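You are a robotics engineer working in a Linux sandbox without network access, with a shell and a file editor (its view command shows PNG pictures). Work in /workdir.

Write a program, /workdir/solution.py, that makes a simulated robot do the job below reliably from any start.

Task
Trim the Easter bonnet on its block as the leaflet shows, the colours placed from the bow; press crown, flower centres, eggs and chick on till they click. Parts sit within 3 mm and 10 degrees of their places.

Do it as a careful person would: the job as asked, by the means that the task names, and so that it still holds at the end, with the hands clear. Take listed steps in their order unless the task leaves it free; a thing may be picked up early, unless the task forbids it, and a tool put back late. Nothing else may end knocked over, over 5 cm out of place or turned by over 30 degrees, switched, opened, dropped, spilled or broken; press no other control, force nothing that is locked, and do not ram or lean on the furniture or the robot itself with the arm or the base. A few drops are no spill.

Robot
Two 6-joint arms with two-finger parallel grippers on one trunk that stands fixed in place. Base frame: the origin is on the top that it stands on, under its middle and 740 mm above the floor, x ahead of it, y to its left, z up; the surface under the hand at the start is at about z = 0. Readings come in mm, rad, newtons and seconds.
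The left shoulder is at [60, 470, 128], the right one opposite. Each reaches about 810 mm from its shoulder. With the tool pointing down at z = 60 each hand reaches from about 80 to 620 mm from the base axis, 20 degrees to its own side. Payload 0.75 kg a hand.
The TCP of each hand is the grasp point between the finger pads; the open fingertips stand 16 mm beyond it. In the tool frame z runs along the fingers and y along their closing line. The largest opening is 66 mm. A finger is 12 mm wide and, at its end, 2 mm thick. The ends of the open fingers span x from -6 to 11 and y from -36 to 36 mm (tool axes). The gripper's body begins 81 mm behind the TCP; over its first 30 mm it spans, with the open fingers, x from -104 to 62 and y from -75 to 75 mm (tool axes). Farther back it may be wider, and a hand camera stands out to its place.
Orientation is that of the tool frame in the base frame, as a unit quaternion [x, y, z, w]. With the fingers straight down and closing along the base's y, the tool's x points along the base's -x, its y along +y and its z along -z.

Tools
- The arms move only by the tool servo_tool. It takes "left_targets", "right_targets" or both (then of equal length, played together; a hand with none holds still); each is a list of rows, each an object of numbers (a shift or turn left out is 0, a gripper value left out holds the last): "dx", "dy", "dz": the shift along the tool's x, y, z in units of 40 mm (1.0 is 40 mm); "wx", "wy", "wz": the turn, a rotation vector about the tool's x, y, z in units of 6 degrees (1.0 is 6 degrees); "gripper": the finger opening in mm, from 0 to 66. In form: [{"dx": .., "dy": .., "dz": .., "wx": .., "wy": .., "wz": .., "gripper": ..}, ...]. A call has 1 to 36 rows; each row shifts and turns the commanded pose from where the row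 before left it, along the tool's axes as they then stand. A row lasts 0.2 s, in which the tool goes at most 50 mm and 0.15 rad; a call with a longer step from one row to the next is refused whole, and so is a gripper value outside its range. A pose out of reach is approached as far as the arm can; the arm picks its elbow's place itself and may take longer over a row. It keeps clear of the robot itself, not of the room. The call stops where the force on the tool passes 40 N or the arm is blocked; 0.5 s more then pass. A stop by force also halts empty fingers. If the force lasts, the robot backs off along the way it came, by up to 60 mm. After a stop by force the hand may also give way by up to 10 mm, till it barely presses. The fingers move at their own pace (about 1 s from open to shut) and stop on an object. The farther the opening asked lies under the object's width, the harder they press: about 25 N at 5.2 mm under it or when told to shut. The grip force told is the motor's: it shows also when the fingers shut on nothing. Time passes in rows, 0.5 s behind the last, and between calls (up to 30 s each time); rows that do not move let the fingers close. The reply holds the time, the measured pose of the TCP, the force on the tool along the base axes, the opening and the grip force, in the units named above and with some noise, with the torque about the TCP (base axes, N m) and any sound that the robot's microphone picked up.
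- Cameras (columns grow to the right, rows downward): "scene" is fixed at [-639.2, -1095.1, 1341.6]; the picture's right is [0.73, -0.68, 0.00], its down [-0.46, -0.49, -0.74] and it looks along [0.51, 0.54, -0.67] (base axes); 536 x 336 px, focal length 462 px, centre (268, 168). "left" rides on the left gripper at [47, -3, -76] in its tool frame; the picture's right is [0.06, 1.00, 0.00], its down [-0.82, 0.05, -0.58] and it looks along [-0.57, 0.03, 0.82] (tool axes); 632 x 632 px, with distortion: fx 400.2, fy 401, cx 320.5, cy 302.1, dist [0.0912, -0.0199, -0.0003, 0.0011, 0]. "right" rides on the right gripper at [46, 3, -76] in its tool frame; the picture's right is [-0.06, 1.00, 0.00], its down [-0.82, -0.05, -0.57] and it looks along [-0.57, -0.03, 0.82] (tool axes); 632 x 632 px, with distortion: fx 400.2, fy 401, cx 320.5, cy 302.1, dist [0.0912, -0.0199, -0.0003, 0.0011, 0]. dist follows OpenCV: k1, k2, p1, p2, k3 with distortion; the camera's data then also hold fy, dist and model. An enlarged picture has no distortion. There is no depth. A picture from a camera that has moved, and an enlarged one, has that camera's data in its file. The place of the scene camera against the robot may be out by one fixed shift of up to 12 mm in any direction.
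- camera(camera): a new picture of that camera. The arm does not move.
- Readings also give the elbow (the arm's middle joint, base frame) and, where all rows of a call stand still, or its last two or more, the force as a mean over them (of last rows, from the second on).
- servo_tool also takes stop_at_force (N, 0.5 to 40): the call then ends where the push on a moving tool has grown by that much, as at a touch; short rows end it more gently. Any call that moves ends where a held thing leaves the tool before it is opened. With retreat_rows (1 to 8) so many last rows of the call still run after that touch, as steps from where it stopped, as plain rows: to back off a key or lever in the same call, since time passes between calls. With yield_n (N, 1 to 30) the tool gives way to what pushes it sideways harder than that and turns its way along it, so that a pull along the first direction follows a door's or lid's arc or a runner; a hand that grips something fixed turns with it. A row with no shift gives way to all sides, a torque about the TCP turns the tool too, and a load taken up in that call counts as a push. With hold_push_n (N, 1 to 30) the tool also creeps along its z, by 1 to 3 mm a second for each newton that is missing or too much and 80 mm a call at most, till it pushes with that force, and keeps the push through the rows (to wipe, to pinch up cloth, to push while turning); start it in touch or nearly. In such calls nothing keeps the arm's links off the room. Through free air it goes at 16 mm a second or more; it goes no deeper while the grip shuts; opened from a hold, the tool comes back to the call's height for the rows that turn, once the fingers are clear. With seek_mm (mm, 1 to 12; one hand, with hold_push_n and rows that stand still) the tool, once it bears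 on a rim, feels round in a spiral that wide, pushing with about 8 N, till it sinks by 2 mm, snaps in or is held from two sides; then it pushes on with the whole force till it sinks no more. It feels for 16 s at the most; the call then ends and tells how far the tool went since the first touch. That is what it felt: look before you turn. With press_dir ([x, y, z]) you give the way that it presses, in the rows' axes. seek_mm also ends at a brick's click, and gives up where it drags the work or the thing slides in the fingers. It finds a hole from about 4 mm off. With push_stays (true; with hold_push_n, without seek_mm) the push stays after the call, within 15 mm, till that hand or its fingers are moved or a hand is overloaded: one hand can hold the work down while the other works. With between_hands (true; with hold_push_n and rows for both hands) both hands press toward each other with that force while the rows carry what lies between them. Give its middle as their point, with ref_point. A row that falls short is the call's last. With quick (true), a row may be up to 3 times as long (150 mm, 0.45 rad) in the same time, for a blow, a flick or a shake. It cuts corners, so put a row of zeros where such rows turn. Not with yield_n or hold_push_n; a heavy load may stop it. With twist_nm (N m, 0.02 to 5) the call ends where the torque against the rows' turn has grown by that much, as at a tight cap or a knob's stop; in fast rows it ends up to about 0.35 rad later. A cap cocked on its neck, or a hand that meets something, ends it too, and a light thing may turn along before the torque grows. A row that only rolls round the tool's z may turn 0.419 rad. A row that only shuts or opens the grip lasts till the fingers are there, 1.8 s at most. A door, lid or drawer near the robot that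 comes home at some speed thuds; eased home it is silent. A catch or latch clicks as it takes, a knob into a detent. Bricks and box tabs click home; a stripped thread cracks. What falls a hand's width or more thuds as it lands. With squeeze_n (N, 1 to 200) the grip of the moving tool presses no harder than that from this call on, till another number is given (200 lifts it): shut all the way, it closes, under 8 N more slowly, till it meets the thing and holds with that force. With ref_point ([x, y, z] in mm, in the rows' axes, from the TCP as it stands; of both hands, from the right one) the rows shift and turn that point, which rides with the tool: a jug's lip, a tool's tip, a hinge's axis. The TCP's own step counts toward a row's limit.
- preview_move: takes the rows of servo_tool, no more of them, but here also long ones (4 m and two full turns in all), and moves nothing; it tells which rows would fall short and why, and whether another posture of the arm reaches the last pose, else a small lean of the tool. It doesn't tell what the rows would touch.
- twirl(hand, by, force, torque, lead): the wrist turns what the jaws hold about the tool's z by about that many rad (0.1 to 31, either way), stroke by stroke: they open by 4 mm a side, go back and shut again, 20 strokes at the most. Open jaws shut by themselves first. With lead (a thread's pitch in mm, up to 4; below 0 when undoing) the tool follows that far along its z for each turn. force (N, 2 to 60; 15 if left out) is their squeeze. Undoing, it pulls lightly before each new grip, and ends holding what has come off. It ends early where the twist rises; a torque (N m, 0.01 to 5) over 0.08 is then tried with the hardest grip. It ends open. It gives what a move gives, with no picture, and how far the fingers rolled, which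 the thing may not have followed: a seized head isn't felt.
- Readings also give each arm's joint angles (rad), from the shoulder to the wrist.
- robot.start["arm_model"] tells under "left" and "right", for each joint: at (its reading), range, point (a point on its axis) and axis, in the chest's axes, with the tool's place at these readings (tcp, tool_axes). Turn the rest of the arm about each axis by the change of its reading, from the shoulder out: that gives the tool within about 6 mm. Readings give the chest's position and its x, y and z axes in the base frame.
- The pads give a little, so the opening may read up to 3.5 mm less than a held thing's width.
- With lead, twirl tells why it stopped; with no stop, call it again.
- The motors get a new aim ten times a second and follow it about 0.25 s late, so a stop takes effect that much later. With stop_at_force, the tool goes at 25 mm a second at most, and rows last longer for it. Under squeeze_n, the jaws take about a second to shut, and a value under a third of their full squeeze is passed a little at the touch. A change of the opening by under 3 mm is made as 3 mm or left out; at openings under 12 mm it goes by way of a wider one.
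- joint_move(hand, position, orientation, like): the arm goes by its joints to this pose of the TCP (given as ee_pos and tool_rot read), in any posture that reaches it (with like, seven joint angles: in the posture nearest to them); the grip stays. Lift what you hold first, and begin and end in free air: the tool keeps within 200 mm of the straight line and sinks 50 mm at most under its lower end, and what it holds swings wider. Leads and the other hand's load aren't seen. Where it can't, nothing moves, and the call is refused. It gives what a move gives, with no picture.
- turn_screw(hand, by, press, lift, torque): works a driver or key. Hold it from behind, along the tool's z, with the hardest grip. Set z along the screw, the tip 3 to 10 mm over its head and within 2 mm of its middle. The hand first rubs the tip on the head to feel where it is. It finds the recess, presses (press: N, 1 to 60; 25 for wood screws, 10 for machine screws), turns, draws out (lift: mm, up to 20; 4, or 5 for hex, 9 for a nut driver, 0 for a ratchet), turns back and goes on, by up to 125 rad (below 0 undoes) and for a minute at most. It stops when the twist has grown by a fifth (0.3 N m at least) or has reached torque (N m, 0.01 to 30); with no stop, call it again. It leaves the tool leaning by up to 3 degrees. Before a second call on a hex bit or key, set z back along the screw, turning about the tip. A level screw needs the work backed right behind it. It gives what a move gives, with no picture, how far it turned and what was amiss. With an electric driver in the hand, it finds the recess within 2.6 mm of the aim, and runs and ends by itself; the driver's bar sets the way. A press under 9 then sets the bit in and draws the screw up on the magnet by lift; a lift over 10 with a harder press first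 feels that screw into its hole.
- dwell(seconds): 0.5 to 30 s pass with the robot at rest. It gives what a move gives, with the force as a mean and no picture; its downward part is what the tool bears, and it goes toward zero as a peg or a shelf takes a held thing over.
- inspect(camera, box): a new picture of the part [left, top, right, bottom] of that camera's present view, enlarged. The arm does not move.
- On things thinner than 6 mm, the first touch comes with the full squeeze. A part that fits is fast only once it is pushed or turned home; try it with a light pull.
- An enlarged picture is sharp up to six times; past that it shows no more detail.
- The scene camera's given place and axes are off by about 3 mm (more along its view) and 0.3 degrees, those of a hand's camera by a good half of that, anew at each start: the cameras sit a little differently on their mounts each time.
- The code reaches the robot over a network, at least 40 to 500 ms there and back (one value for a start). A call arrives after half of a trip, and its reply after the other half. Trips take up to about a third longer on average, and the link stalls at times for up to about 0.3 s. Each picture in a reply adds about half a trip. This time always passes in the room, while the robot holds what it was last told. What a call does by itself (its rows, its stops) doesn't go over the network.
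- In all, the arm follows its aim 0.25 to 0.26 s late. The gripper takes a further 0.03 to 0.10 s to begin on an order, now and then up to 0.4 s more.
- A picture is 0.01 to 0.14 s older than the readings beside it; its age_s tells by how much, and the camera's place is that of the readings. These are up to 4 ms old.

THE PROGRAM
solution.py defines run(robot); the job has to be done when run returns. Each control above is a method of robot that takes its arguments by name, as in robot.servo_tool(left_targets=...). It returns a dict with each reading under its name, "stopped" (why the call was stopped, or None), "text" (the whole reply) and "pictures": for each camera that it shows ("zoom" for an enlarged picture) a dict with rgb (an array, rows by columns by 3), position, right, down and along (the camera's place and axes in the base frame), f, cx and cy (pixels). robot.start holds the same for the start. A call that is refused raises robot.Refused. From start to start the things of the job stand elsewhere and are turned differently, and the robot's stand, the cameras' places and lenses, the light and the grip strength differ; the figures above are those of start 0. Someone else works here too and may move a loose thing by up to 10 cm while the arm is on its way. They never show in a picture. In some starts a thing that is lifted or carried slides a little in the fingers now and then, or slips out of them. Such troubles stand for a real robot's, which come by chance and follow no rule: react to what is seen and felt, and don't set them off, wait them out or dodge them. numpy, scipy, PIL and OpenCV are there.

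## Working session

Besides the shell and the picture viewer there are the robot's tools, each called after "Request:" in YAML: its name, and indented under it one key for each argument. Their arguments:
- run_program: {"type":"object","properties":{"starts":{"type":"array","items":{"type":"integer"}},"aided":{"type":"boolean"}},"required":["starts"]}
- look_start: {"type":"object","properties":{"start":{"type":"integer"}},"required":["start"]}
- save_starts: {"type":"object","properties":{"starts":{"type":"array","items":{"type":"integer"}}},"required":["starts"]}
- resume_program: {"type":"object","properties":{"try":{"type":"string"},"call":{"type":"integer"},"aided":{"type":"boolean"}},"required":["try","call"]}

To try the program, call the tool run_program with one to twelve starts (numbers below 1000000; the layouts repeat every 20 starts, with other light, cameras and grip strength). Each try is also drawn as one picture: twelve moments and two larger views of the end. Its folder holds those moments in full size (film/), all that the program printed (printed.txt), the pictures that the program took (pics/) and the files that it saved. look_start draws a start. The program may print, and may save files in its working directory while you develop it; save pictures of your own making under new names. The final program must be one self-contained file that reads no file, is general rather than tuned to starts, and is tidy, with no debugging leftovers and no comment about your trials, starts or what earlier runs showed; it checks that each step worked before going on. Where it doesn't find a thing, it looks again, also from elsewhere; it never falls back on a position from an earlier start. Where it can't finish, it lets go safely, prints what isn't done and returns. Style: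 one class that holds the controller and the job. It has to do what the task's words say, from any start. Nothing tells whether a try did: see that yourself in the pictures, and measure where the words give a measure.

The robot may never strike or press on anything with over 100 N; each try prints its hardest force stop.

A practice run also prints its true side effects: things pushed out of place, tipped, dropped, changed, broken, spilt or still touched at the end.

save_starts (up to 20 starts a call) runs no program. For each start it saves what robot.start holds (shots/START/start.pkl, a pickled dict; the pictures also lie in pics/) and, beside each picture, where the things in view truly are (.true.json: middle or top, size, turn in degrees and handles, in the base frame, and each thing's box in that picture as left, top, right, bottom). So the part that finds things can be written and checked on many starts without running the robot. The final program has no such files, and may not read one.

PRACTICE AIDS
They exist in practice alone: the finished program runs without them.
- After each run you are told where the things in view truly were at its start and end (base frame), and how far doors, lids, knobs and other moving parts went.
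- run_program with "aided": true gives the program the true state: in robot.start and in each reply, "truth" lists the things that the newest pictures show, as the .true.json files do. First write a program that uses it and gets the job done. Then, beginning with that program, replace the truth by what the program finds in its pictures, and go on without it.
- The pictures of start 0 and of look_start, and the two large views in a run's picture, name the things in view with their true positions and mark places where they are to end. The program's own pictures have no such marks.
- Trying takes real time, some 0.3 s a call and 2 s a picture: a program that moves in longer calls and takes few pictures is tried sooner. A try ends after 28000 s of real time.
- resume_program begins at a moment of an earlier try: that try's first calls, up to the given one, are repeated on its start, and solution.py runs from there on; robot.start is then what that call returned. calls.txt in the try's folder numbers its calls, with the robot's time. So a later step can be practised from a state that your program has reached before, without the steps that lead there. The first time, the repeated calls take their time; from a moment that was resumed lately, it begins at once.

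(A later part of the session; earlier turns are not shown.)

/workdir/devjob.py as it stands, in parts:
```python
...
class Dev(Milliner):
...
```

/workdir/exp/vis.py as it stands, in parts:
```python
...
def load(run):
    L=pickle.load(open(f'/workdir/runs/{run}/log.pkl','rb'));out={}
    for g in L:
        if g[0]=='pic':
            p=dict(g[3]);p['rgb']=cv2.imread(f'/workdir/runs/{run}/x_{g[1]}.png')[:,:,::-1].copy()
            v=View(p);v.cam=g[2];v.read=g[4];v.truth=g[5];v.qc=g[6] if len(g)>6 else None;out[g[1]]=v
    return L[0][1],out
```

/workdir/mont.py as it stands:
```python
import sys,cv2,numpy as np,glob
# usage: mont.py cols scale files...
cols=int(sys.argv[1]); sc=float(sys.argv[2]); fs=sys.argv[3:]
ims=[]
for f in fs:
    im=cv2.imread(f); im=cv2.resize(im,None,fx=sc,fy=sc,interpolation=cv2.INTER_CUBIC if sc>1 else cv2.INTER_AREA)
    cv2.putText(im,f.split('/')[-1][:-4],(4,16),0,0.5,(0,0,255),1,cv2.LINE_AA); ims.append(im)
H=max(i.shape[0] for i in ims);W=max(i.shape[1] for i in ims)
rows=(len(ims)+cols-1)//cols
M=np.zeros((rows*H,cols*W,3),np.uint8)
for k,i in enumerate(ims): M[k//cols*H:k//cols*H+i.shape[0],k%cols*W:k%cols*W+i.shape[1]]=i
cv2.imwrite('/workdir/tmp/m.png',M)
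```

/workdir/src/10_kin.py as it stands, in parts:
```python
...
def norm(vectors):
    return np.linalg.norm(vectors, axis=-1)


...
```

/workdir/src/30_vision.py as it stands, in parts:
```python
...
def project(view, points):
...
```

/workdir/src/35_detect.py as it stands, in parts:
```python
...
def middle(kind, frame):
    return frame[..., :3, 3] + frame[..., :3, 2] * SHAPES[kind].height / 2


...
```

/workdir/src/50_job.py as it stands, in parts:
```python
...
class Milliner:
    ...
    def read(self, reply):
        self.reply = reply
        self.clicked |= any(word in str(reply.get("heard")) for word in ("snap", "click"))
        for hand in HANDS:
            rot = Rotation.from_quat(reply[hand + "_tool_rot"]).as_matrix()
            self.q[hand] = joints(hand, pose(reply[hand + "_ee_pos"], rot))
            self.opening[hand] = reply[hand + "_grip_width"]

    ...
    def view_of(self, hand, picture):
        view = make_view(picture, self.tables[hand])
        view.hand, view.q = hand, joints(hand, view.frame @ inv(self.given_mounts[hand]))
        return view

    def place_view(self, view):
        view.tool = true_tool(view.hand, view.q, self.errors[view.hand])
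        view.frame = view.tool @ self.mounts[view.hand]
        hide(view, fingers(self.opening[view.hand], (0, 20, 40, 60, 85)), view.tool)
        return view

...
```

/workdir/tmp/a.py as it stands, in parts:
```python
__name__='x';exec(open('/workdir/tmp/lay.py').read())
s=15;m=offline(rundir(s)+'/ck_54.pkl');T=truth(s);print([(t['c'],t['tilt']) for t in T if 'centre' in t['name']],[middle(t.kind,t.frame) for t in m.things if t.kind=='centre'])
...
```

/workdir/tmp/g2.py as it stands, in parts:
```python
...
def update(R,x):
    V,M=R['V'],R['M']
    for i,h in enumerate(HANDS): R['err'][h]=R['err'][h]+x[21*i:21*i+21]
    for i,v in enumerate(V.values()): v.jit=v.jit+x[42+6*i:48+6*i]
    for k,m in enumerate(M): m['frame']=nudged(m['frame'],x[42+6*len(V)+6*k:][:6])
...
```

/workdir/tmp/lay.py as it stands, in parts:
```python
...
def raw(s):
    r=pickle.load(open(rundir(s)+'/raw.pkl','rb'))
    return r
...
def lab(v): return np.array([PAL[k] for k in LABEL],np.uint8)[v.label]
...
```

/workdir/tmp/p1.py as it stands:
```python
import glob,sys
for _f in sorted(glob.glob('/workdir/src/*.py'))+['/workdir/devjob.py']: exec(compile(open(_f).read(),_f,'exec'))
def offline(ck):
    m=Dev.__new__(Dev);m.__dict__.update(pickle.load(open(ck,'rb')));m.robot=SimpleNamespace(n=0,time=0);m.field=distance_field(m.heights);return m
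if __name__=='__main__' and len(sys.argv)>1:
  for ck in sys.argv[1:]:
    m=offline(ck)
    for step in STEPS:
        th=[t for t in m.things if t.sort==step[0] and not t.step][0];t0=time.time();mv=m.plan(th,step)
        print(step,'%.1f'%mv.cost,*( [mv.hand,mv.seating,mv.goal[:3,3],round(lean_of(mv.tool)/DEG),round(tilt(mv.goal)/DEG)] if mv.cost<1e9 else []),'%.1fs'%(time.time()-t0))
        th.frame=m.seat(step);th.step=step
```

View /workdir/runs/042_start3/film.png

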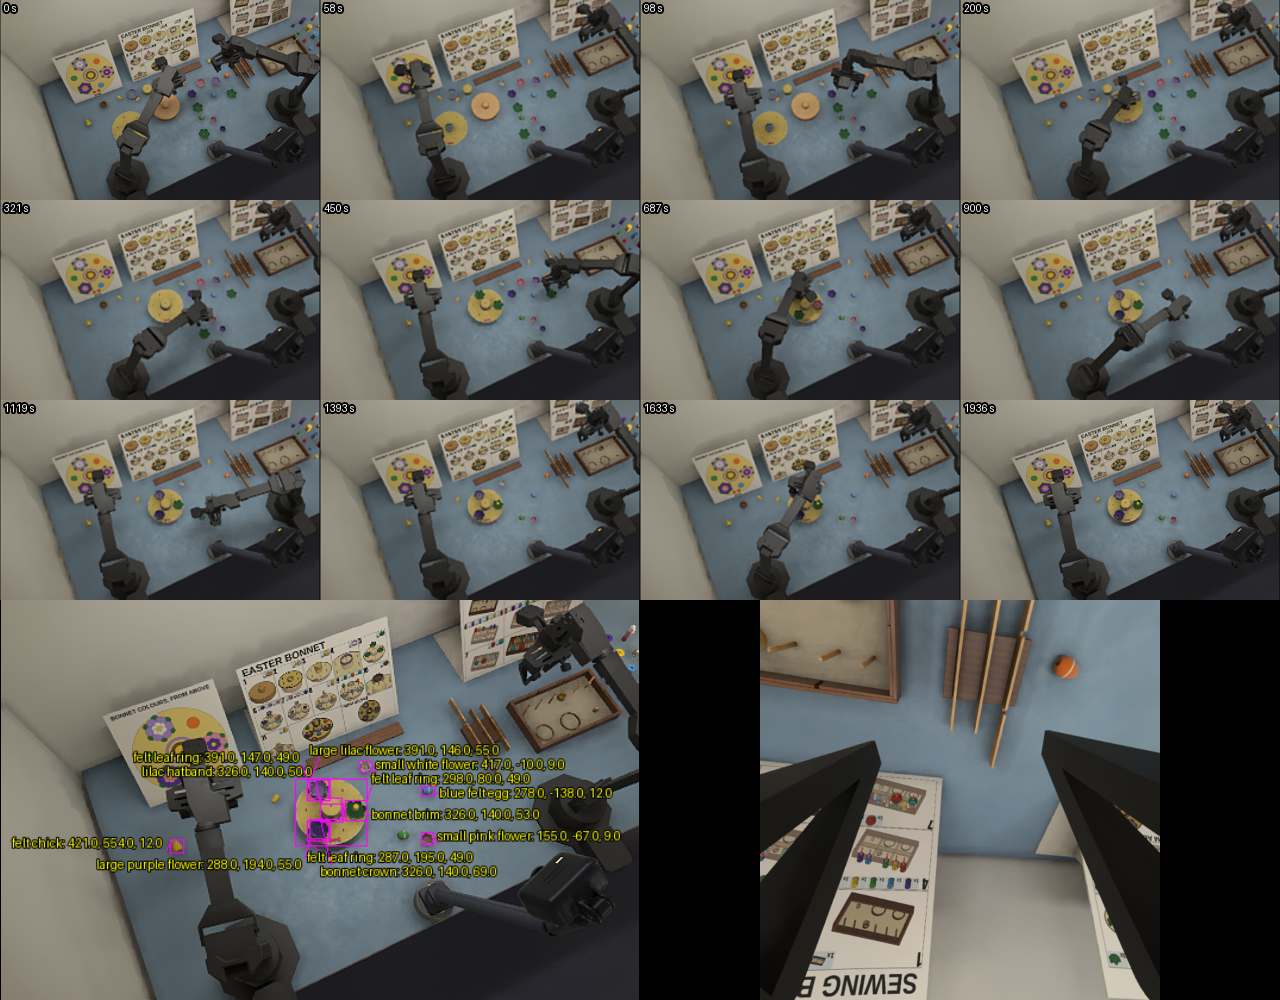

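```bash
cd /workdir; python -c "
import cv2,numpy as np
ims=[cv2.imread(f'tmp/map{s}.png') for s in (0,3,4,8)]
M=np.vstack([np.hstack(ims[:2]),np.hstack(ims[2:])]);cv2.imwrite('tmp/m.png',cv2.resize(M,None,fx=.8,fy=.8,interpolation=cv2.INTER_AREA))"
```

```text
(no output)
```

View /workdir/tmp/m.png

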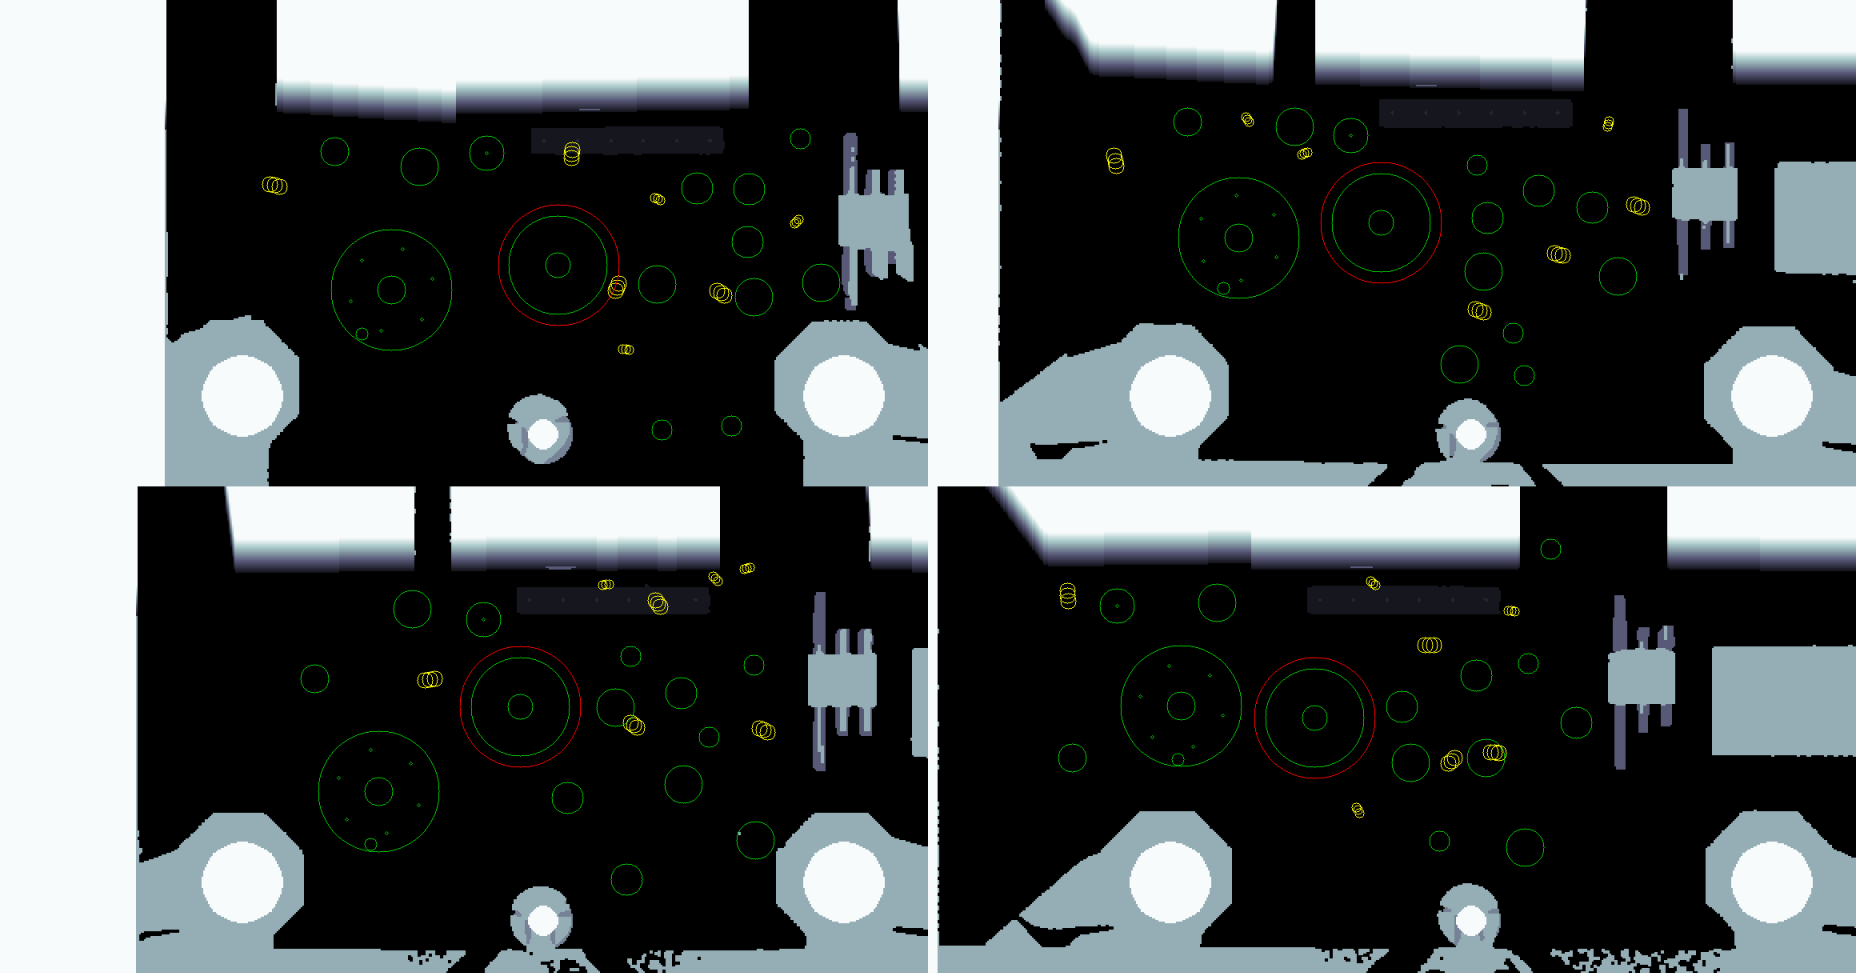

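```bash
cd /workdir; for s in 0 2; do echo == $s; grep -v '^ *$' runs/042_start$s/printed.txt | cut -c1-150 | grep  'centre\|chick\|MISH\|FAIL' | grep -v THING | head -90; done
```

```text
== 0
FAILED (('leaf', 'green'), 320) Traceback (most recent call last):
[400 726s r] MISHAP stopped in row 36 (right hand): the held thing left the tool; the commanded pose is now the measured one ('small', 'pink') [216.78
FAILED (('small', 'pink'), 320) Traceback (most recent call last):
[411 768s r] refit centre [0.95 0.95 0.61 0.61] [ 0.02 -0.43 -0.74  1.01  1.26 -0.55] 1.0 89
[411 768s r] move (('centre', 'gold'), 80) ('centre', 'gold') 13.06 False 34.0 [ 340.57 -404.59    6.48]
[414 782s r] refit centre [0.93 0.93] [ 1.56 -0.28 -0.8  -0.25 -0.22  0.38] 1.0 89
[419 790s r] refit centre [0.87 0.89] [ 0.28  0.37  0.51 -0.1  -0.06  0.16] 1.0 90
[422 794s r] refit centre [0.79 0.8 ] [ 0.12 -0.42 -0.18  0.08  0.2  -1.36] 1.0 89
[423 795s r] gripped centre 0.27 15.2 25.3 [ 0.67  1.57 -0.06]
[435 823s r] move (('centre', 'gold'), 80) ('centre', 'gold') 1.2 True 2.52 [ 414.54 -322.75    1.65]
[438 844s r] refit centre [0.84 0.89 0.67 0.79] [   1.73   -1.65   -2.07    0.7     3.14 -125.05] 1.0 1
[443 853s r] refit centre [0.86 0.86] [ 0.08 -0.   -0.4  -0.36  0.09  0.06] 1.0 1
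[446 857s r] refit centre [0.87 0.87] [ 0.2   0.04 -0.24 -0.04  0.12 -0.28] 0.88 1
[447 858s r] gripped centre -0.01 15.0 24.8 [0.22 3.67 0.66]
[469 892s r] seat centre 0.71 0.88 [ 0.17 -0.27  4.46 -0.67 -0.25  1.24]
[471 904s r] refit centre [0.81 0.81 0.58 0.57] [ 0.1   0.23 -1.26 -1.36 -0.3  -0.13] 1.0 84
[471 904s r] move (('centre', 'gold'), 200) ('centre', 'gold') 17.47 False 51.0 [ 373.08 -168.38    5.25]
[473 915s r] refit centre [0.83 0.83] [ 1.37  1.98 -0.07  0.51 -0.18  0.29] 0.41 85
[483 935s r] refit centre [0.65 0.61] [-0.91 -2.62  1.16  0.98 -0.43 -0.81] 1.0 86
[493 955s r] refit centre [0.86 0.85] [ 0.36  0.6  -0.16  1.84 -0.85  0.19] 1.0 88
[497 959s r] refit centre [0.9  0.88] [ 0.07 -0.46  0.08  0.36 -0.27  0.  ] 1.0 88
[498 961s r] gripped centre -0.3 14.8 25.1 [1.63 0.88 4.22]
[510 990s r] move (('centre', 'gold'), 200) ('centre', 'gold') 1.46 True 3.17 [ 337.76 -259.42    0.49]
[513 1006s r] refit centre [0.65 0.91 0.66 0.78] [-0.45  0.75 -1.14 -3.62 -0.63 49.24] 1.0 0
[518 1015s r] refit centre [0.86 0.83] [ 0.47 -0.33 -0.52  0.06 -0.2   0.57] 1.0 1
[521 1019s r] refit centre [0.9  0.89] [-0.43  0.24  0.02 -0.04  0.34 -0.23] 0.94 0
[522 1020s r] gripped centre 0.54 15.0 25.0 [-0.32  3.5   1.81]
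[548 1062s r] seat centre 0.71 1.0 [ 0.27 -0.52  3.69 -0.74 -0.63 -0.16]
[550 1069s r] refit centre [0.83 0.83 0.67 0.65] [ 0.11 -0.45 -1.31 -3.52  2.01 -0.48] 1.0 81
[550 1069s r] move (('centre', 'gold'), 320) ('centre', 'gold') 21.0 False 0.0 [ 134.24 -118.03    3.35]
[552 1076s r] refit centre [0.83 0.84] [ 0.15 -0.26  1.19  0.19  0.23  0.08] 1.0 81
[557 1085s r] refit centre [0.88 0.87] [-0.11 -0.23  0.95  0.26 -0.07 -0.02] 1.0 81
[560 1088s r] refit centre [0.79 0.78] [-0.1  -0.1   0.14  0.67 -0.09  0.03] 1.0 82
[561 1090s r] gripped centre -0.5 14.3 25.0 [1.82 3.3  2.63]
[578 1136s l] refit centre [0.83 0.84 0.65 0.61] [-0.45  1.88 -5.53  0.09 -2.76 -1.45] 1.0 83
[578 1136s l] move (('centre', 'gold'), 320) ('centre', 'gold') 12.44 False 41.0 [137.16  93.95   5.02]
[581 1151s l] refit centre [0.81 0.82] [-0.45 -0.14 -0.86  0.04 -0.02  0.34] 1.0 83
[585 1157s l] refit centre [0.82 0.82] [ 0.16  0.05  0.78 -0.07 -0.17 -0.09] 1.0 83
[588 1160s l] refit centre [0.85 0.84] [ 0.08 -0.21  0.75 -0.39 -0.5   0.18] 1.0 84
[589 1162s l] gripped centre 0.05 14.8 25.4 [-1.11  0.63  0.12]
[601 1189s l] move (('centre', 'gold'), 320) ('centre', 'gold') 1.23 True 0.46 [125.84  88.6   -0.19]
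[603 1194s l] refit centre [0.89 0.89 0.79 0.77] [ 0.39  0.72 -0.4   0.17 -0.01 -2.32] 1.0 0
[607 1200s l] refit centre [0.9 0.9] [-0.21  0.14 -0.3  -0.01  0.13 -0.36] 1.0 0
[610 1203s l] refit centre [0.88 0.88] [ 0.05 -0.08 -0.4   0.4  -0.19  0.17] 1.0 0
[611 1205s l] gripped centre 0.05 14.8 24.7 [-0.62  0.5   0.13]
[631 1232s l] seat centre 0.9 0.88 [ 0.08  0.04  4.49 -0.16  0.18  0.7 ]
FAILED (('egg', 'blue'), 20) Traceback (most recent call last):
[811 1626s r] MISHAP stopped in row 3 (right hand): the held thing left the tool; the commanded pose is now the measured one ('egg', 'lime') [301.42  
[959 1907s l] refit chick [0.76 0.73] [ 0.09  0.12  0.44 -0.25 -3.48 -0.79] 1.0 96
[959 1907s l] move (('chick', 'gold'), None) ('chick', 'gold') 13.52 False 46.0 [393.37 438.16  14.36]
[961 1915s l] refit chick [0.85 0.85] [ 0.07 -0.59 -0.11 -0.26  0.09  0.18] 1.0 96
[965 1921s l] refit chick [0.8 0.8] [-0.36  0.31 -0.11 -0.18 -0.05  0.04] 1.0 96
[968 1925s l] refit chick [0.82 0.82] [ 0.25 -0.14 -0.09 -0.17 -0.05 -0.25] 1.0 95
[969 1928s l] gripped chick -0.37 22.4 2.0 [1.26 0.16 1.02]
[982 1952s l] move (('chick', 'gold'), None) ('chick', 'gold') 2.03 True 0.12 [412.15 194.55   0.39]
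[984 1958s l] refit chick [0.75 0.71] [-0.57  2.48  3.78  0.48  0.2   3.07] 1.0 1
[988 1964s l] refit chick [0.79 0.77] [ 0.1   1.27  0.02  0.62 -0.11  0.44] 0.83 1
[994 1974s l] refit chick [0.82 0.82] [-0.38  0.15  0.3   0.52 -0.02  1.19] 0.79 2
[997 1979s l] refit chick [0.61 0.55] [ 0.62 -1.74 -3.23 -0.6  -0.3  -0.44] 1.0 1
[998 1982s l] gripped chick 0.07 20.7 2.7 [ 1.28 -0.7   1.43]
[1083 2112s l] seat chick 0.71 0.99 [-0.06  0.19  3.35  0.17 -1.3   1.49]
== 2
[250 518s r] MISHAP stopped in row 5 (right hand): the held thing left the tool; the commanded pose is now the measured one ('leaf', 'green') [270.6  
FAILED (('leaf', 'green'), 320) Traceback (most recent call last):
[323 676s r] MISHAP stopped in row 22 (right hand): the held thing left the tool; the commanded pose is now the measured one ('large', 'pink') [178.57
FAILED (('large', 'lilac'), 200) ening, **options)
[662 1330s l] MISHAP stopped in row 9 (left hand): the held thing left the tool; the commanded pose is now the measured one ('small', 'pink') [396.23 
FAILED (('small', 'pink'), 320) Traceback (most recent call last):
[703 1435s r] refit centre [0.79 0.8  0.64 0.62] [-0.67 -1.33 -1.22 -1.54 -6.11  0.31] 1.0 84
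[703 1435s r] move (('centre', 'gold'), 80) ('centre', 'gold') 13.46 False 41.0 [ 329.85 -169.3     4.78]
[706 1448s r] refit centre [0.8 0.8] [-0.19  0.35 -0.82 -0.51 -0.05  0.28] 1.0 84
[710 1455s r] refit centre [0.83 0.83] [-0.3  -0.23  0.24  0.12  0.01 -0.15] 1.0 84
[713 1459s r] refit centre [0.79 0.77] [ 0.9   0.38  0.5   0.22  0.26 -0.64] 1.0 84
[714 1460s r] gripped centre 0.74 14.1 22.2 [4.12 5.43 4.06]
[728 1498s r] move (('centre', 'gold'), 80) ('centre', 'gold') 1.41 True 2.59 [160.2   69.41   1.44]
[732 1522s l] refit centre [0.79 0.84 0.76 0.74] [   0.29    1.88   -1.8     0.52    3.27 -138.79] 1.0 0
[737 1532s l] refit centre [0.91 0.89] [-0.    0.02 -0.31 -0.37 -0.37  0.02] 1.0 1
[740 1536s l] refit centre [0.89 0.89] [ 0.07  0.14 -0.12  0.08  0.12 -0.09] 1.0 0
[741 1537s l] gripped centre -0.64 15.2 22.0 [1.92 0.18 2.  ]
[762 1568s l] seat centre 0.89 1.0 [ 0.09 -0.25  3.72 -0.37 -0.02  0.25]
[765 1585s r] refit centre [0.83 0.79 0.62 0.62] [-0.74 -1.41 -0.92 -0.31  0.15 -0.04] 1.0 86
[765 1585s r] move (('centre', 'gold'), 200) ('centre', 'gold') 13.49 False 41.0 [ 286.64 -164.14    4.87]
[768 1598s r] refit centre [0.82 0.82] [-0.3   0.65  0.11 -0.19 -0.18 -0.03] 1.0 86
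[774 1610s r] refit centre [0.81 0.81] [-0.17 -0.12  0.09 -0.02 -0.03 -0.08] 1.0 86
[778 1614s r] refit centre [0.78 0.78] [ 2.16  1.97  1.04 -0.56 -0.28  1.05] 0.88 85
[779 1616s r] gripped centre 0.28 15.2 21.9 [4.66 4.49 2.74]
[791 1645s r] move (('centre', 'gold'), 200) ('centre', 'gold') 2.21 True 1.81 [217.26 -64.76   2.69]
[793 1654s r] refit centre [0.84 0.89 0.8  0.57] [ 0.37  1.2  -3.87 -2.37  0.54 26.84] 1.0 0
[799 1666s r] refit centre [0.88 0.91] [ 0.07 -0.32 -0.77  0.14 -0.15  0.17] 1.0 0
[803 1671s r] refit centre [0.89 0.89] [ 0.15 -0.12  0.24 -0.04  0.07 -0.01] 1.0 0
[804 1672s r] gripped centre -0.07 15.2 22.5 [1.3  0.94 1.59]
[827 1716s r] move (('centre', 'gold'), 200) ('centre', 'gold') 2.23 True 2.37 [142.9  -80.8    1.59]
[829 1725s r] refit centre [0.3  0.92 0.37 0.63] [-7.2   3.05  5.1  21.77 86.74  1.55] 1.0 90
[831 1741s r] refit centre [0.9  0.89 0.53 0.61] [ 0.08 -0.98 -0.18  2.39 -2.9   0.23] 1.0 87
[831 1741s r] move (('centre', 'gold'), 200) ('centre', 'gold') 13.13 False 41.0 [135.78 -78.73   6.5 ]
[833 1751s r] refit centre [0.81 0.82] [-0.8   0.63  0.05 -0.23 -0.41  0.12] 1.0 87
[839 1763s r] refit centre [0.83 0.82] [-0.08 -0.24 -0.18  0.01 -0.74 -0.01] 1.0 86
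[842 1766s r] refit centre [0.8  0.81] [ 0.01 -0.07  0.2  -0.05 -0.11  0.39] 1.0 86
[843 1768s r] gripped centre 0.31 15.2 22.2 [1.37 2.71 1.03]
[855 1795s r] move (('centre', 'gold'), 200) ('centre', 'gold') 2.17 True 2.4 [264.32 -98.5    0.35]
[857 1804s r] refit centre [0.82 0.9  0.83 0.75] [ 0.66  1.67 -1.8  -2.06  1.36 12.43] 1.0 0
[862 1813s r] refit centre [0.85 0.86] [ 0.13 -0.3  -0.64 -0.16 -0.03 -0.29] 1.0 0
[866 1818s r] refit centre [0.89 0.89] [-0.11 -0.06  0.11 -0.03  0.07  0.07] 1.0 0
[867 1820s r] gripped centre -0.09 15.2 21.6 [0.73 1.38 1.6 ]
[907 1882s r] seat centre 0.89 1.0 [ 1.88 -0.35  3.68 -0.44  0.14 -0.21]
[909 1888s r] refit centre [0.8  0.79 0.76 0.76] [-0.26 -0.31 -0.18  0.02 -2.42 -2.9 ] 1.0 88
[909 1888s r] move (('centre', 'gold'), 320) ('centre', 'gold') 28.71 False 34.04 [535.84 -22.68   6.33]
[911 1896s r] refit centre [0.9  0.89] [-0.3   0.46 -0.59 -0.26 -0.09  0.55] 0.91 88
[917 1907s r] refit centre [0.87 0.85] [-0.51 -0.15 -0.62 -0.6  -0.02  0.79] 1.0 87
[923 1915s r] refit centre [0.81 0.8 ] [ 0.1  -0.16 -0.17 -0.28 -0.03 -0.31] 1.0 87
[924 1916s r] gripped centre 1.17 25.5 22.2 [2.31 1.66 3.77]
[939 1953s r] refit centre [0.81 0.81 0.6  0.63] [ 0.61  0.23 -3.26 -3.55  3.62  0.64] 1.0 85
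[939 1953s r] move (('centre', 'gold'), 320) ('centre', 'gold') 14.09 False 34.0 [162.69  64.33   5.95]
[942 1972s l] refit centre [0.78 0.78] [-0.85  2.08 -0.46 -0.3   0.12 -0.32] 1.0 85
[950 1989s l] refit centre [0.81 0.81] [ 0.25  0.13 -0.21 -0.08  0.2  -0.1 ] 1.0 85
[954 1994s l] refit centre [0.75 0.75] [-0.25  0.18  0.47 -0.14 -0.06  0.09] 0.95 85
[955 1995s l] gripped centre -0.4 15.2 22.0 [ 2.54 -2.36  1.5 ]
[967 2025s l] move (('centre', 'gold'), 320) ('centre', 'gold') 1.42 True 2.95 [325.02 247.53   3.71]
[970 2036s l] refit centre [0.71 0.86 0.51 0.56] [  0.32  -0.32  -3.16   0.19   3.37 107.31] 1.0 0
[975 2045s l] refit centre [0.87 0.87] [ 0.21  0.1  -1.18  0.15 -0.13 -0.66] 1.0 0
[978 2050s l] refit centre [0.92 0.92] [-0.2  -0.04  0.3   0.02  0.07  0.32] 0.98 0
[979 2051s l] gripped centre -0.41 15.2 22.0 [ 0.54 -2.93  4.35]
FAILED (('centre', 'gold'), 320) Traceback (most recent call last):
 END [(('leaf', 'green'), 320), (('large', 'lilac'), 200), (('small', 'pink'), 320), (('centre', 'gold'), 320)] 2454 s real 177 s cpu
```

```bash
cd /workdir; cat > tmp/crop.py <<'E'
__name__='x';exec(open('/workdir/tmp/lay.py').read())
def loadv(run,n,m=None):
    d=pickle.load(open(f'/workdir/runs/{run}/v_{n}.pkl','rb'))
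    if m is None:
        cks=sorted(glob.glob(f'/workdir/runs/{run}/ck_*.pkl'),key=lambda f:int(f.split('_')[-1][:-4]))
        m=Dev.__new__(Dev);m.__dict__.update(pickle.load(open(cks[0],'rb')));m.robot=SimpleNamespace(n=0,time=0)
    m.hand,m.opening,m.things,m.held=d['hand'],d['opening'],d['things'],d['held']
    p=dict(d['pic'],rgb=cv2.imdecode(d['png'],1));v=m.place_view(m.view_of(m.hand,p));v.n=n;v.truth=d['truth'];v.raw=p['rgb']
    return m,v
def crop(v,pt,mm=28,out=256,img=None):
    u=project(v,np.array(pt)[None])[0];r=mm*v.focal[0]/norm(pt-v.frame[:3,3]);s=out/(2*r)
    M=np.array([[s,0,out/2-s*u[0]],[0,s,out/2-s*u[1]]])
    return cv2.warpAffine(v.raw[:,:,::-1].copy() if img is None else img,M,(out,out),flags=cv2.INTER_CUBIC if img is None else cv2.INTER_NEAREST)
def grid(ims,cols,f='/workdir/tmp/m.png'):
    while len(ims)%cols: ims.append(np.zeros_like(ims[0]))
    cv2.imwrite(f,np.vstack([np.hstack(ims[k:k+cols]) for k in range(0,len(ims),cols)]))
def txt(im,t): cv2.putText(im,str(t),(3,13),0,0.42,(0,0,255),1,cv2.LINE_AA);return im
E
cat > tmp/c1.py <<'E'
exec(open('/workdir/tmp/crop.py').read())
ims=[]
for run,ns,kind in (('042_start0',(411,414,419,438,443,471,550,603),'centre'),('042_start2',(703,732,793,829,857,909),'centre'),('042_start0',(959,961,968,984,988,997,1083),'chick')):
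    for n in ns:
        m,v=loadv(run,n)
        th=min([t for t in m.things if t.kind==kind and (not t.step or kind=='chick')],key=lambda t:norm(t.frame[:3,3]-v.frame[:3,3]))
        ims.append(txt(crop(v,middle(kind,th.frame),24 if kind=='centre' else 30),f'{run[-1]} {n}'))
        if kind=='chick': ims.append(crop(v,middle(kind,th.frame),30,img=lab(v)))
grid(ims,7)
E
python tmp/c1.py
```

```text
(no output)
```

View /workdir/tmp/m.png

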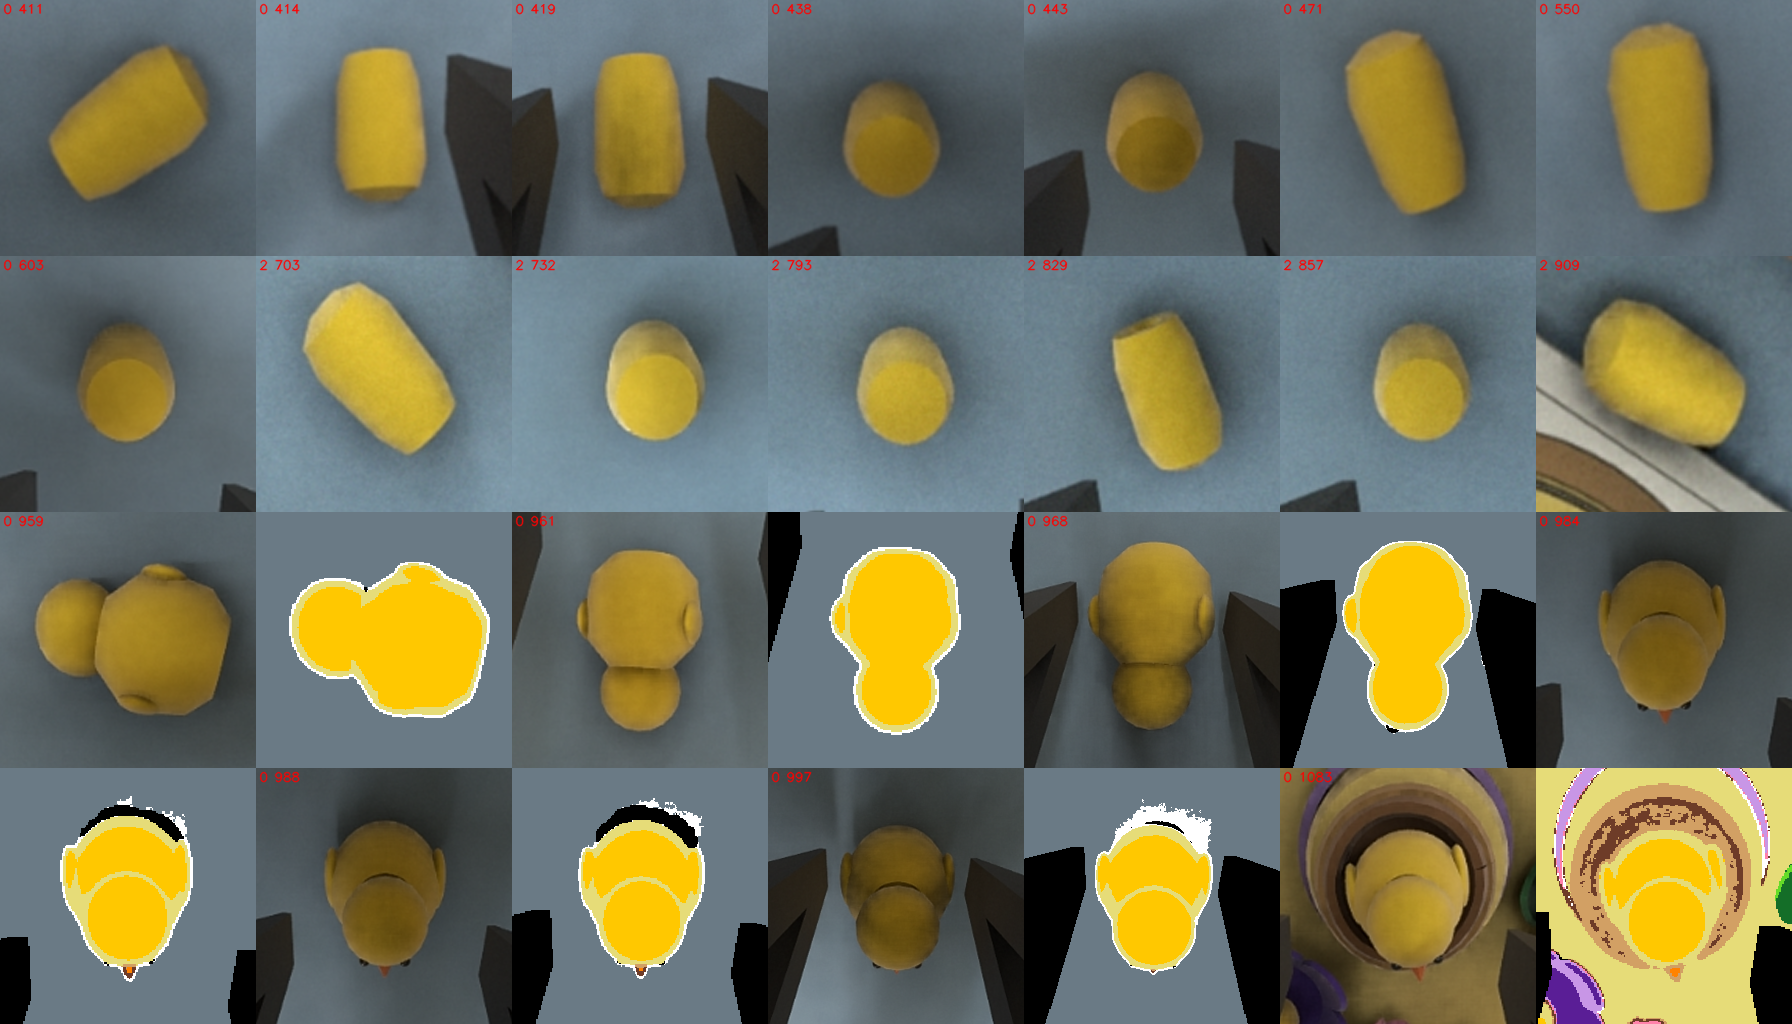

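```bash
cd /workdir; f(){ grep -v '^ *$' runs/042_start$1/printed.txt | awk -v a=$2 -v b=$3 '{n=$1;gsub(/[^0-9]/,"",n); if(n>=a&&n<=b)print}' | cut -c1-160; }; f 0 997 1090; echo; f 2 803 830; echo; f 2 866 908; echo; f 2 978 1100 | head -70
```

```text
[803 1671s r] refit centre [0.89 0.89] [ 0.15 -0.12  0.24 -0.04  0.07 -0.01] 1.0 0
[804 1672s r] gripped centre -0.07 15.2 22.5 [1.3  0.94 1.59]
[806 1675s r] hold 0.94 0.95 [-0.32 -0.08 -0.6   0.03  0.04 -0.22] 15.2
[808 1680s r] hold 0.93 0.96 [ 0.13  0.05 -0.06 -0.1   0.28  0.12] 15.2
[808 1680s r] bonnet 0.93 50.0 [ 0.45 -0.87 -0.78  0.16  0.23 -0.13] 39.57
[811 1684s r] hold 0.94 0.97 [-0.05 -0.01 -0.08  0.04 -0.18 -0.25] 15.2
[811 1684s r] bonnet 0.68 59.0 [ 0.11  0.07  0.35  0.01  0.33 -0.06] 39.92
[814 1690s r] settled 1 [ 0.05 -0.08  1.34]
[817 1692s r] searched
[817 1692s r] hold 0.75 1.0 [ -9.82   0.07  -7.12   0.03 -42.63   0.92] 15.2
[817 1692s r] entered [  8.61  -4.72   7.62 -16.12 -39.73  -2.97] [5.1, 8.6, 1.4]
[818 1695s r] plan [  inf 10.32]
[820 1704s r] searched
[820 1704s r] hold 0.54 0.95 [-0.61  0.12 -0.08 -0.16 -6.45 -1.05] 15.2
[824 1710s r] put 0.65 [ 2.5   7.33  0.56  1.71 -0.96 -0.25]
[827 1716s r] plan [  inf   inf 30.73 28.56   inf]
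[827 1716s r] move (('centre', 'gold'), 200) ('centre', 'gold') 2.23 True 2.37 [142.9  -80.8    1.59]
[829 1725s r] refit centre [0.3  0.92 0.37 0.63] [-7.2   3.05  5.1  21.77 86.74  1.55] 1.0 90
[829 1725s r] plan [  inf 13.39]
[829 1725s r] plan [  inf   inf 30.73 28.56   inf]

[88 216s l] bonnet 0.96 100.0 [-1.47  2.79 -1.11  1.95  0.58 15.22] 40.03
[88 216s l] seated True False
[88 216s l] checkpoint 
[88 216s l] move (('crown', 'straw'), None) ('crown', 'straw') 1.22 True 0.19 [486.51 404.22   0.01]
[866 1818s r] refit centre [0.89 0.89] [-0.11 -0.06  0.11 -0.03  0.07  0.07] 1.0 0
[867 1820s r] gripped centre -0.09 15.2 21.6 [0.73 1.38 1.6 ]
[869 1822s r] hold 0.92 0.96 [-0.2  -0.35 -0.98  0.51 -0.12  0.86] 15.2
[871 1826s r] hold 0.92 0.96 [ 0.2   0.1  -0.17 -0.26  0.1   0.51] 15.2
[871 1826s r] bonnet 0.9 45.0 [-0.39  0.73 -0.09 -0.21 -0.38  3.12] 39.84
[874 1830s r] hold 0.94 0.98 [ 0.03 -0.08 -0.18  0.23 -0.09  0.06] 15.2
[874 1830s r] bonnet 0.67 62.0 [ 0.32 -0.07  0.15  0.19  0.37 -1.16] 39.99
[880 1844s r] settled 4 [-0.19 -0.03 -2.56]
[883 1846s r] hold 0.93 0.98 [-0.13  0.14  0.19 -0.48 -0.12  0.38] 15.2
[883 1846s r] entered [ 1.42  1.62  8.11  2.81 -1.44 -1.14] [3.0, 5.9, 8.6]
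[886 1852s r] hold 0.87 0.95 [ 0.09 -0.   -0.01  0.01  0.19  0.26] 15.2
[886 1852s r] bonnet 0.85 62.0 [ 0.22 -0.14 -0.63  0.04 -0.32 -1.64] 39.35
[889 1856s r] hold 0.94 0.97 [ 0.05 -0.07 -0.02  0.16  0.06  0.25] 15.2
[889 1856s r] bonnet 0.65 77.0 [-0.01  0.13  0.32 -0.12  0.21 -0.16] 39.68
[893 1864s r] settled 2 [-0.26  0.29 -0.05]
[897 1868s r] hold 0.76 0.99 [ 1.48 -0.1  -0.7   0.38  3.01  0.57] 15.2
[897 1868s r] entered [-1.07  0.4   0.74  3.05  1.88 -0.63] [3.9, 6.3, 1.6]
[899 1871s r] lowered 4.59 [ 0.73 -0.91  4.59  3.55  1.57 -0.73] [1.5, 3.2, 10.7]
[901 1873s r] press [ 0.11 -0.12 -0.04] [0.5, 0.1, 9.5]
[902 1874s r] press [ 0.13 -0.03 -0.14] [0.3, 0.5, 14.4]
  [903] TEXT ['heard: snap'] ['heard']
[903 1876s r] press [-0.16 -0.43 -0.65] [-1.7, -3.2, 14.2]
[907 1882s r] bonnet 0.48 30.0 [-0.66  0.26  0.26  0.04  0.04 -0.05] 39.94
[907 1882s r] seat centre 0.89 1.0 [ 1.88 -0.35  3.68 -0.44  0.14 -0.21]
[907 1882s r] seated True True
[907 1882s r] checkpoint 
```

```bash
cd /workdir; f(){ grep -v '^ *$' runs/042_start$1/printed.txt | awk -v a=$2 -v b=$3 '{n=$1;gsub(/[^0-9]/,"",n); if(n+0>=a+0&&n+0<=b+0)print}' | cut -c1-160; }; f 0 998 1090 | grep -v 'searched\|checkp' | head -50; echo; f 2 979 1200 | grep 'entered\|lowered\|settled\|put\|move' | head -20; python mont.py 4 0.7 runs/042_start2/d_{811,817,874,883}.jpg runs/042_start0/d_{1000,1002,1005}.jpg; ls runs/042_start0/d_10*
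```

```text
[998 1982s l] gripped chick 0.07 20.7 2.7 [ 1.28 -0.7   1.43]
[1000 1984s l] hold 0.8 0.97 [-1.59 -0.04 -0.74  0.52 -1.6  -1.17] 21.3
[1003 1996s l] hold 0.84 0.98 [-0.04  0.01 -0.63  0.01 -1.   -0.69] 21.3
[1003 1996s l] bonnet 0.95 59.0 [ 0.15  0.41 -0.18 -0.13 -0.17  0.98] 40.34
[1006 2000s l] hold 0.81 0.97 [ 0.06 -0.05 -0.12  0.01  0.07 -0.7 ] 21.3
[1006 2000s l] bonnet 0.93 128.0 [ 0.03 -0.03  0.02  0.    0.01 -1.17] 40.37
[1010 2008s l] settled 2 [-0.51 -0.12 -0.81]
[1013 2010s l] hold 0.82 0.97 [ 1.   -0.28  0.12  0.58  3.36  1.37] 21.6
[1013 2010s l] entered [ 1.23 -0.93  0.4  -1.57 -3.46 -1.39] [1.2, -5.0, 2.6]
[1014 2012s l] lowered 7.29 [ 0.26 -0.7   7.29 -2.56 -4.01 -1.4 ] [2.0, -5.0, 11.0]
[1017 2017s l] hold 0.85 0.98 [-1.89  0.2   0.41 -0.42 -4.88  0.24] 22.0
[1017 2017s l] bonnet 0.95 58.0 [-0.15 -0.44 -0.12 -0.25  0.21  0.31] 40.24
[1020 2020s l] hold 0.81 0.98 [ 0.1   0.1  -0.13 -0.28  0.17 -0.04] 22.0
[1020 2020s l] bonnet 0.92 129.0 [ 0.42  0.08  0.07 -0.08  0.27  0.16] 40.32
[1023 2026s l] settled 1 [-0.14  0.19 -0.19]
[1025 2027s l] hold 0.84 0.98 [ 0.01 -0.   -0.1  -0.04 -0.12  0.73] 22.1
[1025 2027s l] entered [-0.13 -0.25  0.01 -0.21  0.08 -1.06] [2.9, -7.6, 1.9]
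[1026 2029s l] lowered 7.38 [ 0.13 -0.44  7.38 -0.8  -0.35 -1.11] [-0.8, -0.7, 7.0]
[1029 2034s l] hold 0.83 0.98 [-0.23  0.23  0.18 -0.42 -0.4  -1.26] 22.4
[1029 2034s l] bonnet 0.95 60.0 [-0.58  0.09  0.1  -0.09 -0.52 -1.17] 40.41
[1032 2038s l] hold 0.82 0.98 [ 0.02  0.05 -0.14 -0.19 -0.1  -0.64] 22.4
[1032 2038s l] bonnet 0.7 98.0 [-0.23  0.28 -0.53  0.26  0.2   0.95] 39.89
[1035 2043s l] settled 1 [-0.17  0.18  0.33]
[1038 2046s l] hold 0.84 0.98 [ 0.45 -0.17 -0.29  0.26  0.95  0.37] 22.4
[1038 2046s l] entered [ 0.87 -0.82  0.76 -0.78 -1.22 -0.65] [2.3, -4.6, 2.5]
[1039 2048s l] lowered 7.83 [ 0.73 -0.55  7.83 -1.65 -1.8  -0.83] [1.1, -4.0, 10.3]
[1042 2052s l] hold 0.84 0.98 [-0.97  0.41  0.31 -1.04 -2.33 -0.31] 22.8
[1042 2052s l] bonnet 0.95 59.0 [ 0.22  0.3   0.28 -0.05 -0.14 -0.13] 40.17
[1045 2055s l] hold 0.85 0.98 [ 0.02 -0.04 -0.01 -0.04  0.07 -0.11] 22.8
[1045 2055s l] bonnet 0.92 129.0 [ 0.26 -0.46  0.17  0.45  0.12 -0.06] 40.34
[1049 2063s l] settled 2 [-0.16  0.33 -1.87]
[1052 2066s l] hold 0.82 0.98 [ 0.2  -0.04 -0.35 -0.19 -0.01  0.39] 22.8
[1052 2066s l] entered [ 0.16 -0.04 -0.76 -0.09  0.32 -0.96] [4.0, -7.4, 3.0]
[1053 2067s l] lowered 7.24 [ 0.52 -0.39  7.24 -0.91 -0.04 -1.03] [2.1, -6.0, 9.2]
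[1056 2072s l] hold 0.94 0.98 [-0.55  0.1   0.4   0.06 -0.96  0.25] 23.0
[1056 2072s l] bonnet 0.95 59.0 [-0.21  0.88  0.15 -0.65 -0.04  0.27] 40.49
[1059 2075s l] hold 0.89 0.98 [-0.01 -0.07  0.07  0.12  0.18 -0.29] 23.0
[1059 2075s l] bonnet 0.93 132.0 [ 0.21 -0.55 -0.04  0.6   0.26 -0.07] 40.45
[1068 2095s l] settled 6 [ 0.06  1.01 -2.14]
[1071 2097s l] hold 0.82 0.98 [ 1.32  0.11 -0.3  -0.41  3.32 -0.29] 23.1
[1071 2097s l] entered [ 0.19 -0.52  0.44 -2.23 -2.77 -0.02] [3.8, -7.7, 1.0]
[1072 2099s l] lowered 6.92 [-0.47 -0.3   6.92 -2.9  -3.04 -0.07] [2.4, -6.2, 7.9]
[1074 2101s l] press [-0.29  0.4  -0.89] [0.1, 0.1, 7.6]
[1075 2102s l] press [-0.19  0.3  -1.08] [0.5, -3.8, 11.9]
[1076 2103s l] press [-0.22  0.37 -1.08] [1.0, -1.7, 13.0]
[1077 2104s l] press [-0.24  0.25 -1.11] [0.1, -1.2, 14.8]
[1078 2105s l] press [-0.14  0.25 -1.17] [0.3, 0.1, 17.2]
  [1079] TEXT ['heard: snap'] ['heard']
[1079 2106s l] press [-0.05  0.33 -2.04] [-1.2, 2.8, 17.9]
[1083 2112s l] bonnet 0.88 83.0 [-0.53 -0.32  0.01 -0.18 -0.3  -0.03] 40.46

[989 2068s l] settled 1 [-0.41  0.05  0.71]
[992 2071s l] entered [-0.19 -1.62  7.28 -2.16 -1.44  0.52] [1.2, -1.7, 11.3]
[1007 2101s l] settled 6 [ 0.42 -0.62  1.66]
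[1010 2104s l] entered [-1.01 -0.56  5.72 -3.38 -1.79  0.25] [0.9, -0.9, 10.3]
[1021 2124s l] settled 3 [-0.18 -0.05 -0.43]
[1024 2126s l] entered [ 0.36 -0.31  6.3  -2.08 -1.94 -0.33] [0.2, -1.3, 12.8]
[1035 2147s l] settled 3 [-0.44  0.12 -1.18]
[1039 2151s l] entered [ 0.56 -1.29  4.76 -2.22 -1.83 -0.45] [0.7, -1.2, 12.0]
[1051 2174s l] settled 4 [-0.16  0.45 -1.2 ]
[1054 2177s l] entered [ 0.3  -0.4   4.39 -1.97 -1.84 -0.3 ] [-0.7, 0.8, 8.5]
[1069 2207s l] settled 6 [-0.37  1.01 -1.8 ]
[1073 2211s l] entered [ 0.    0.31  2.84 -2.13 -1.9  -0.48] [1.2, -2.6, 11.7]
[1074 2213s l] lowered 11.83 [-0.5   0.95 11.83 -2.6  -2.45 -0.62] [-4.7, 4.9, 23.3]
[1084 2231s l] settled 2 [ 0.26 -0.32  1.64]
[1088 2235s l] entered [ 0.6  -0.98  3.68 -1.98 -1.62 -0.37] [0.8, -1.1, 11.7]
[1089 2237s l] lowered 12.66 [-0.37  0.19 12.66 -2.57 -2.2  -0.52] [-4.1, 4.5, 20.7]
[1099 2255s l] settled 2 [ 0.32 -0.03 -0.07]
[1103 2258s l] entered [-0.01 -0.62  2.96 -1.97 -1.61 -0.16] [2.5, -2.0, 10.5]
[1104 2261s l] lowered 11.94 [-1.1   0.56 11.94 -2.67 -2.2  -0.32] [-2.1, 3.4, 19.3]
[1111 2274s l] put -0.44 [ 7.34 -6.02 -0.5  -1.72 -1.78  0.18]
runs/042_start0/d_1000.jpg
runs/042_start0/d_1003.jpg
runs/042_start0/d_1006.jpg
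runs/042_start0/d_101.jpg
runs/042_start0/d_1013.jpg
runs/042_start0/d_1017.jpg
runs/042_start0/d_1020.jpg
runs/042_start0/d_1025.jpg
runs/042_start0/d_1029.jpg
runs/042_start0/d_1032.jpg
runs/042_start0/d_1038.jpg
runs/042_start0/d_104.jpg
runs/042_start0/d_1042.jpg
runs/042_start0/d_1045.jpg
runs/042_start0/d_1052.jpg
runs/042_start0/d_1056.jpg
runs/042_start0/d_1059.jpg
runs/042_start0/d_106.jpg
runs/042_start0/d_1071.jpg
runs/042_start0/d_1083.jpg
runs/042_start0/d_1086.jpg
runs/042_start0/d_109.jpg[ WARN:0@0.049] global loadsave.cpp:275 findDecoder imread_('runs/042_start0/d_1002.jpg'): can't open/read file: check file path/integrity
Traceback (most recent call last):
  File "/workdir/mont.py", line 6, in <module>
    im=cv2.imread(f); im=cv2.resize(im,None,fx=sc,fy=sc,interpolation=cv2.INTER_CUBIC if sc>1 else cv2.INTER_AREA)
                         ~~~~~~~~~~^^^^^^^^^^^^^^^^^^^^^^^^^^^^^^^^^^^^^^^^^^^^^^^^^^^^^^^^^^^^^^^^^^^^^^^^^^^^^^^
cv2.error: OpenCV(4.12.0) /io/opencv/modules/imgproc/src/resize.cpp:4208: error: (-215:Assertion failed) !ssize.empty() in function 'resize'
```

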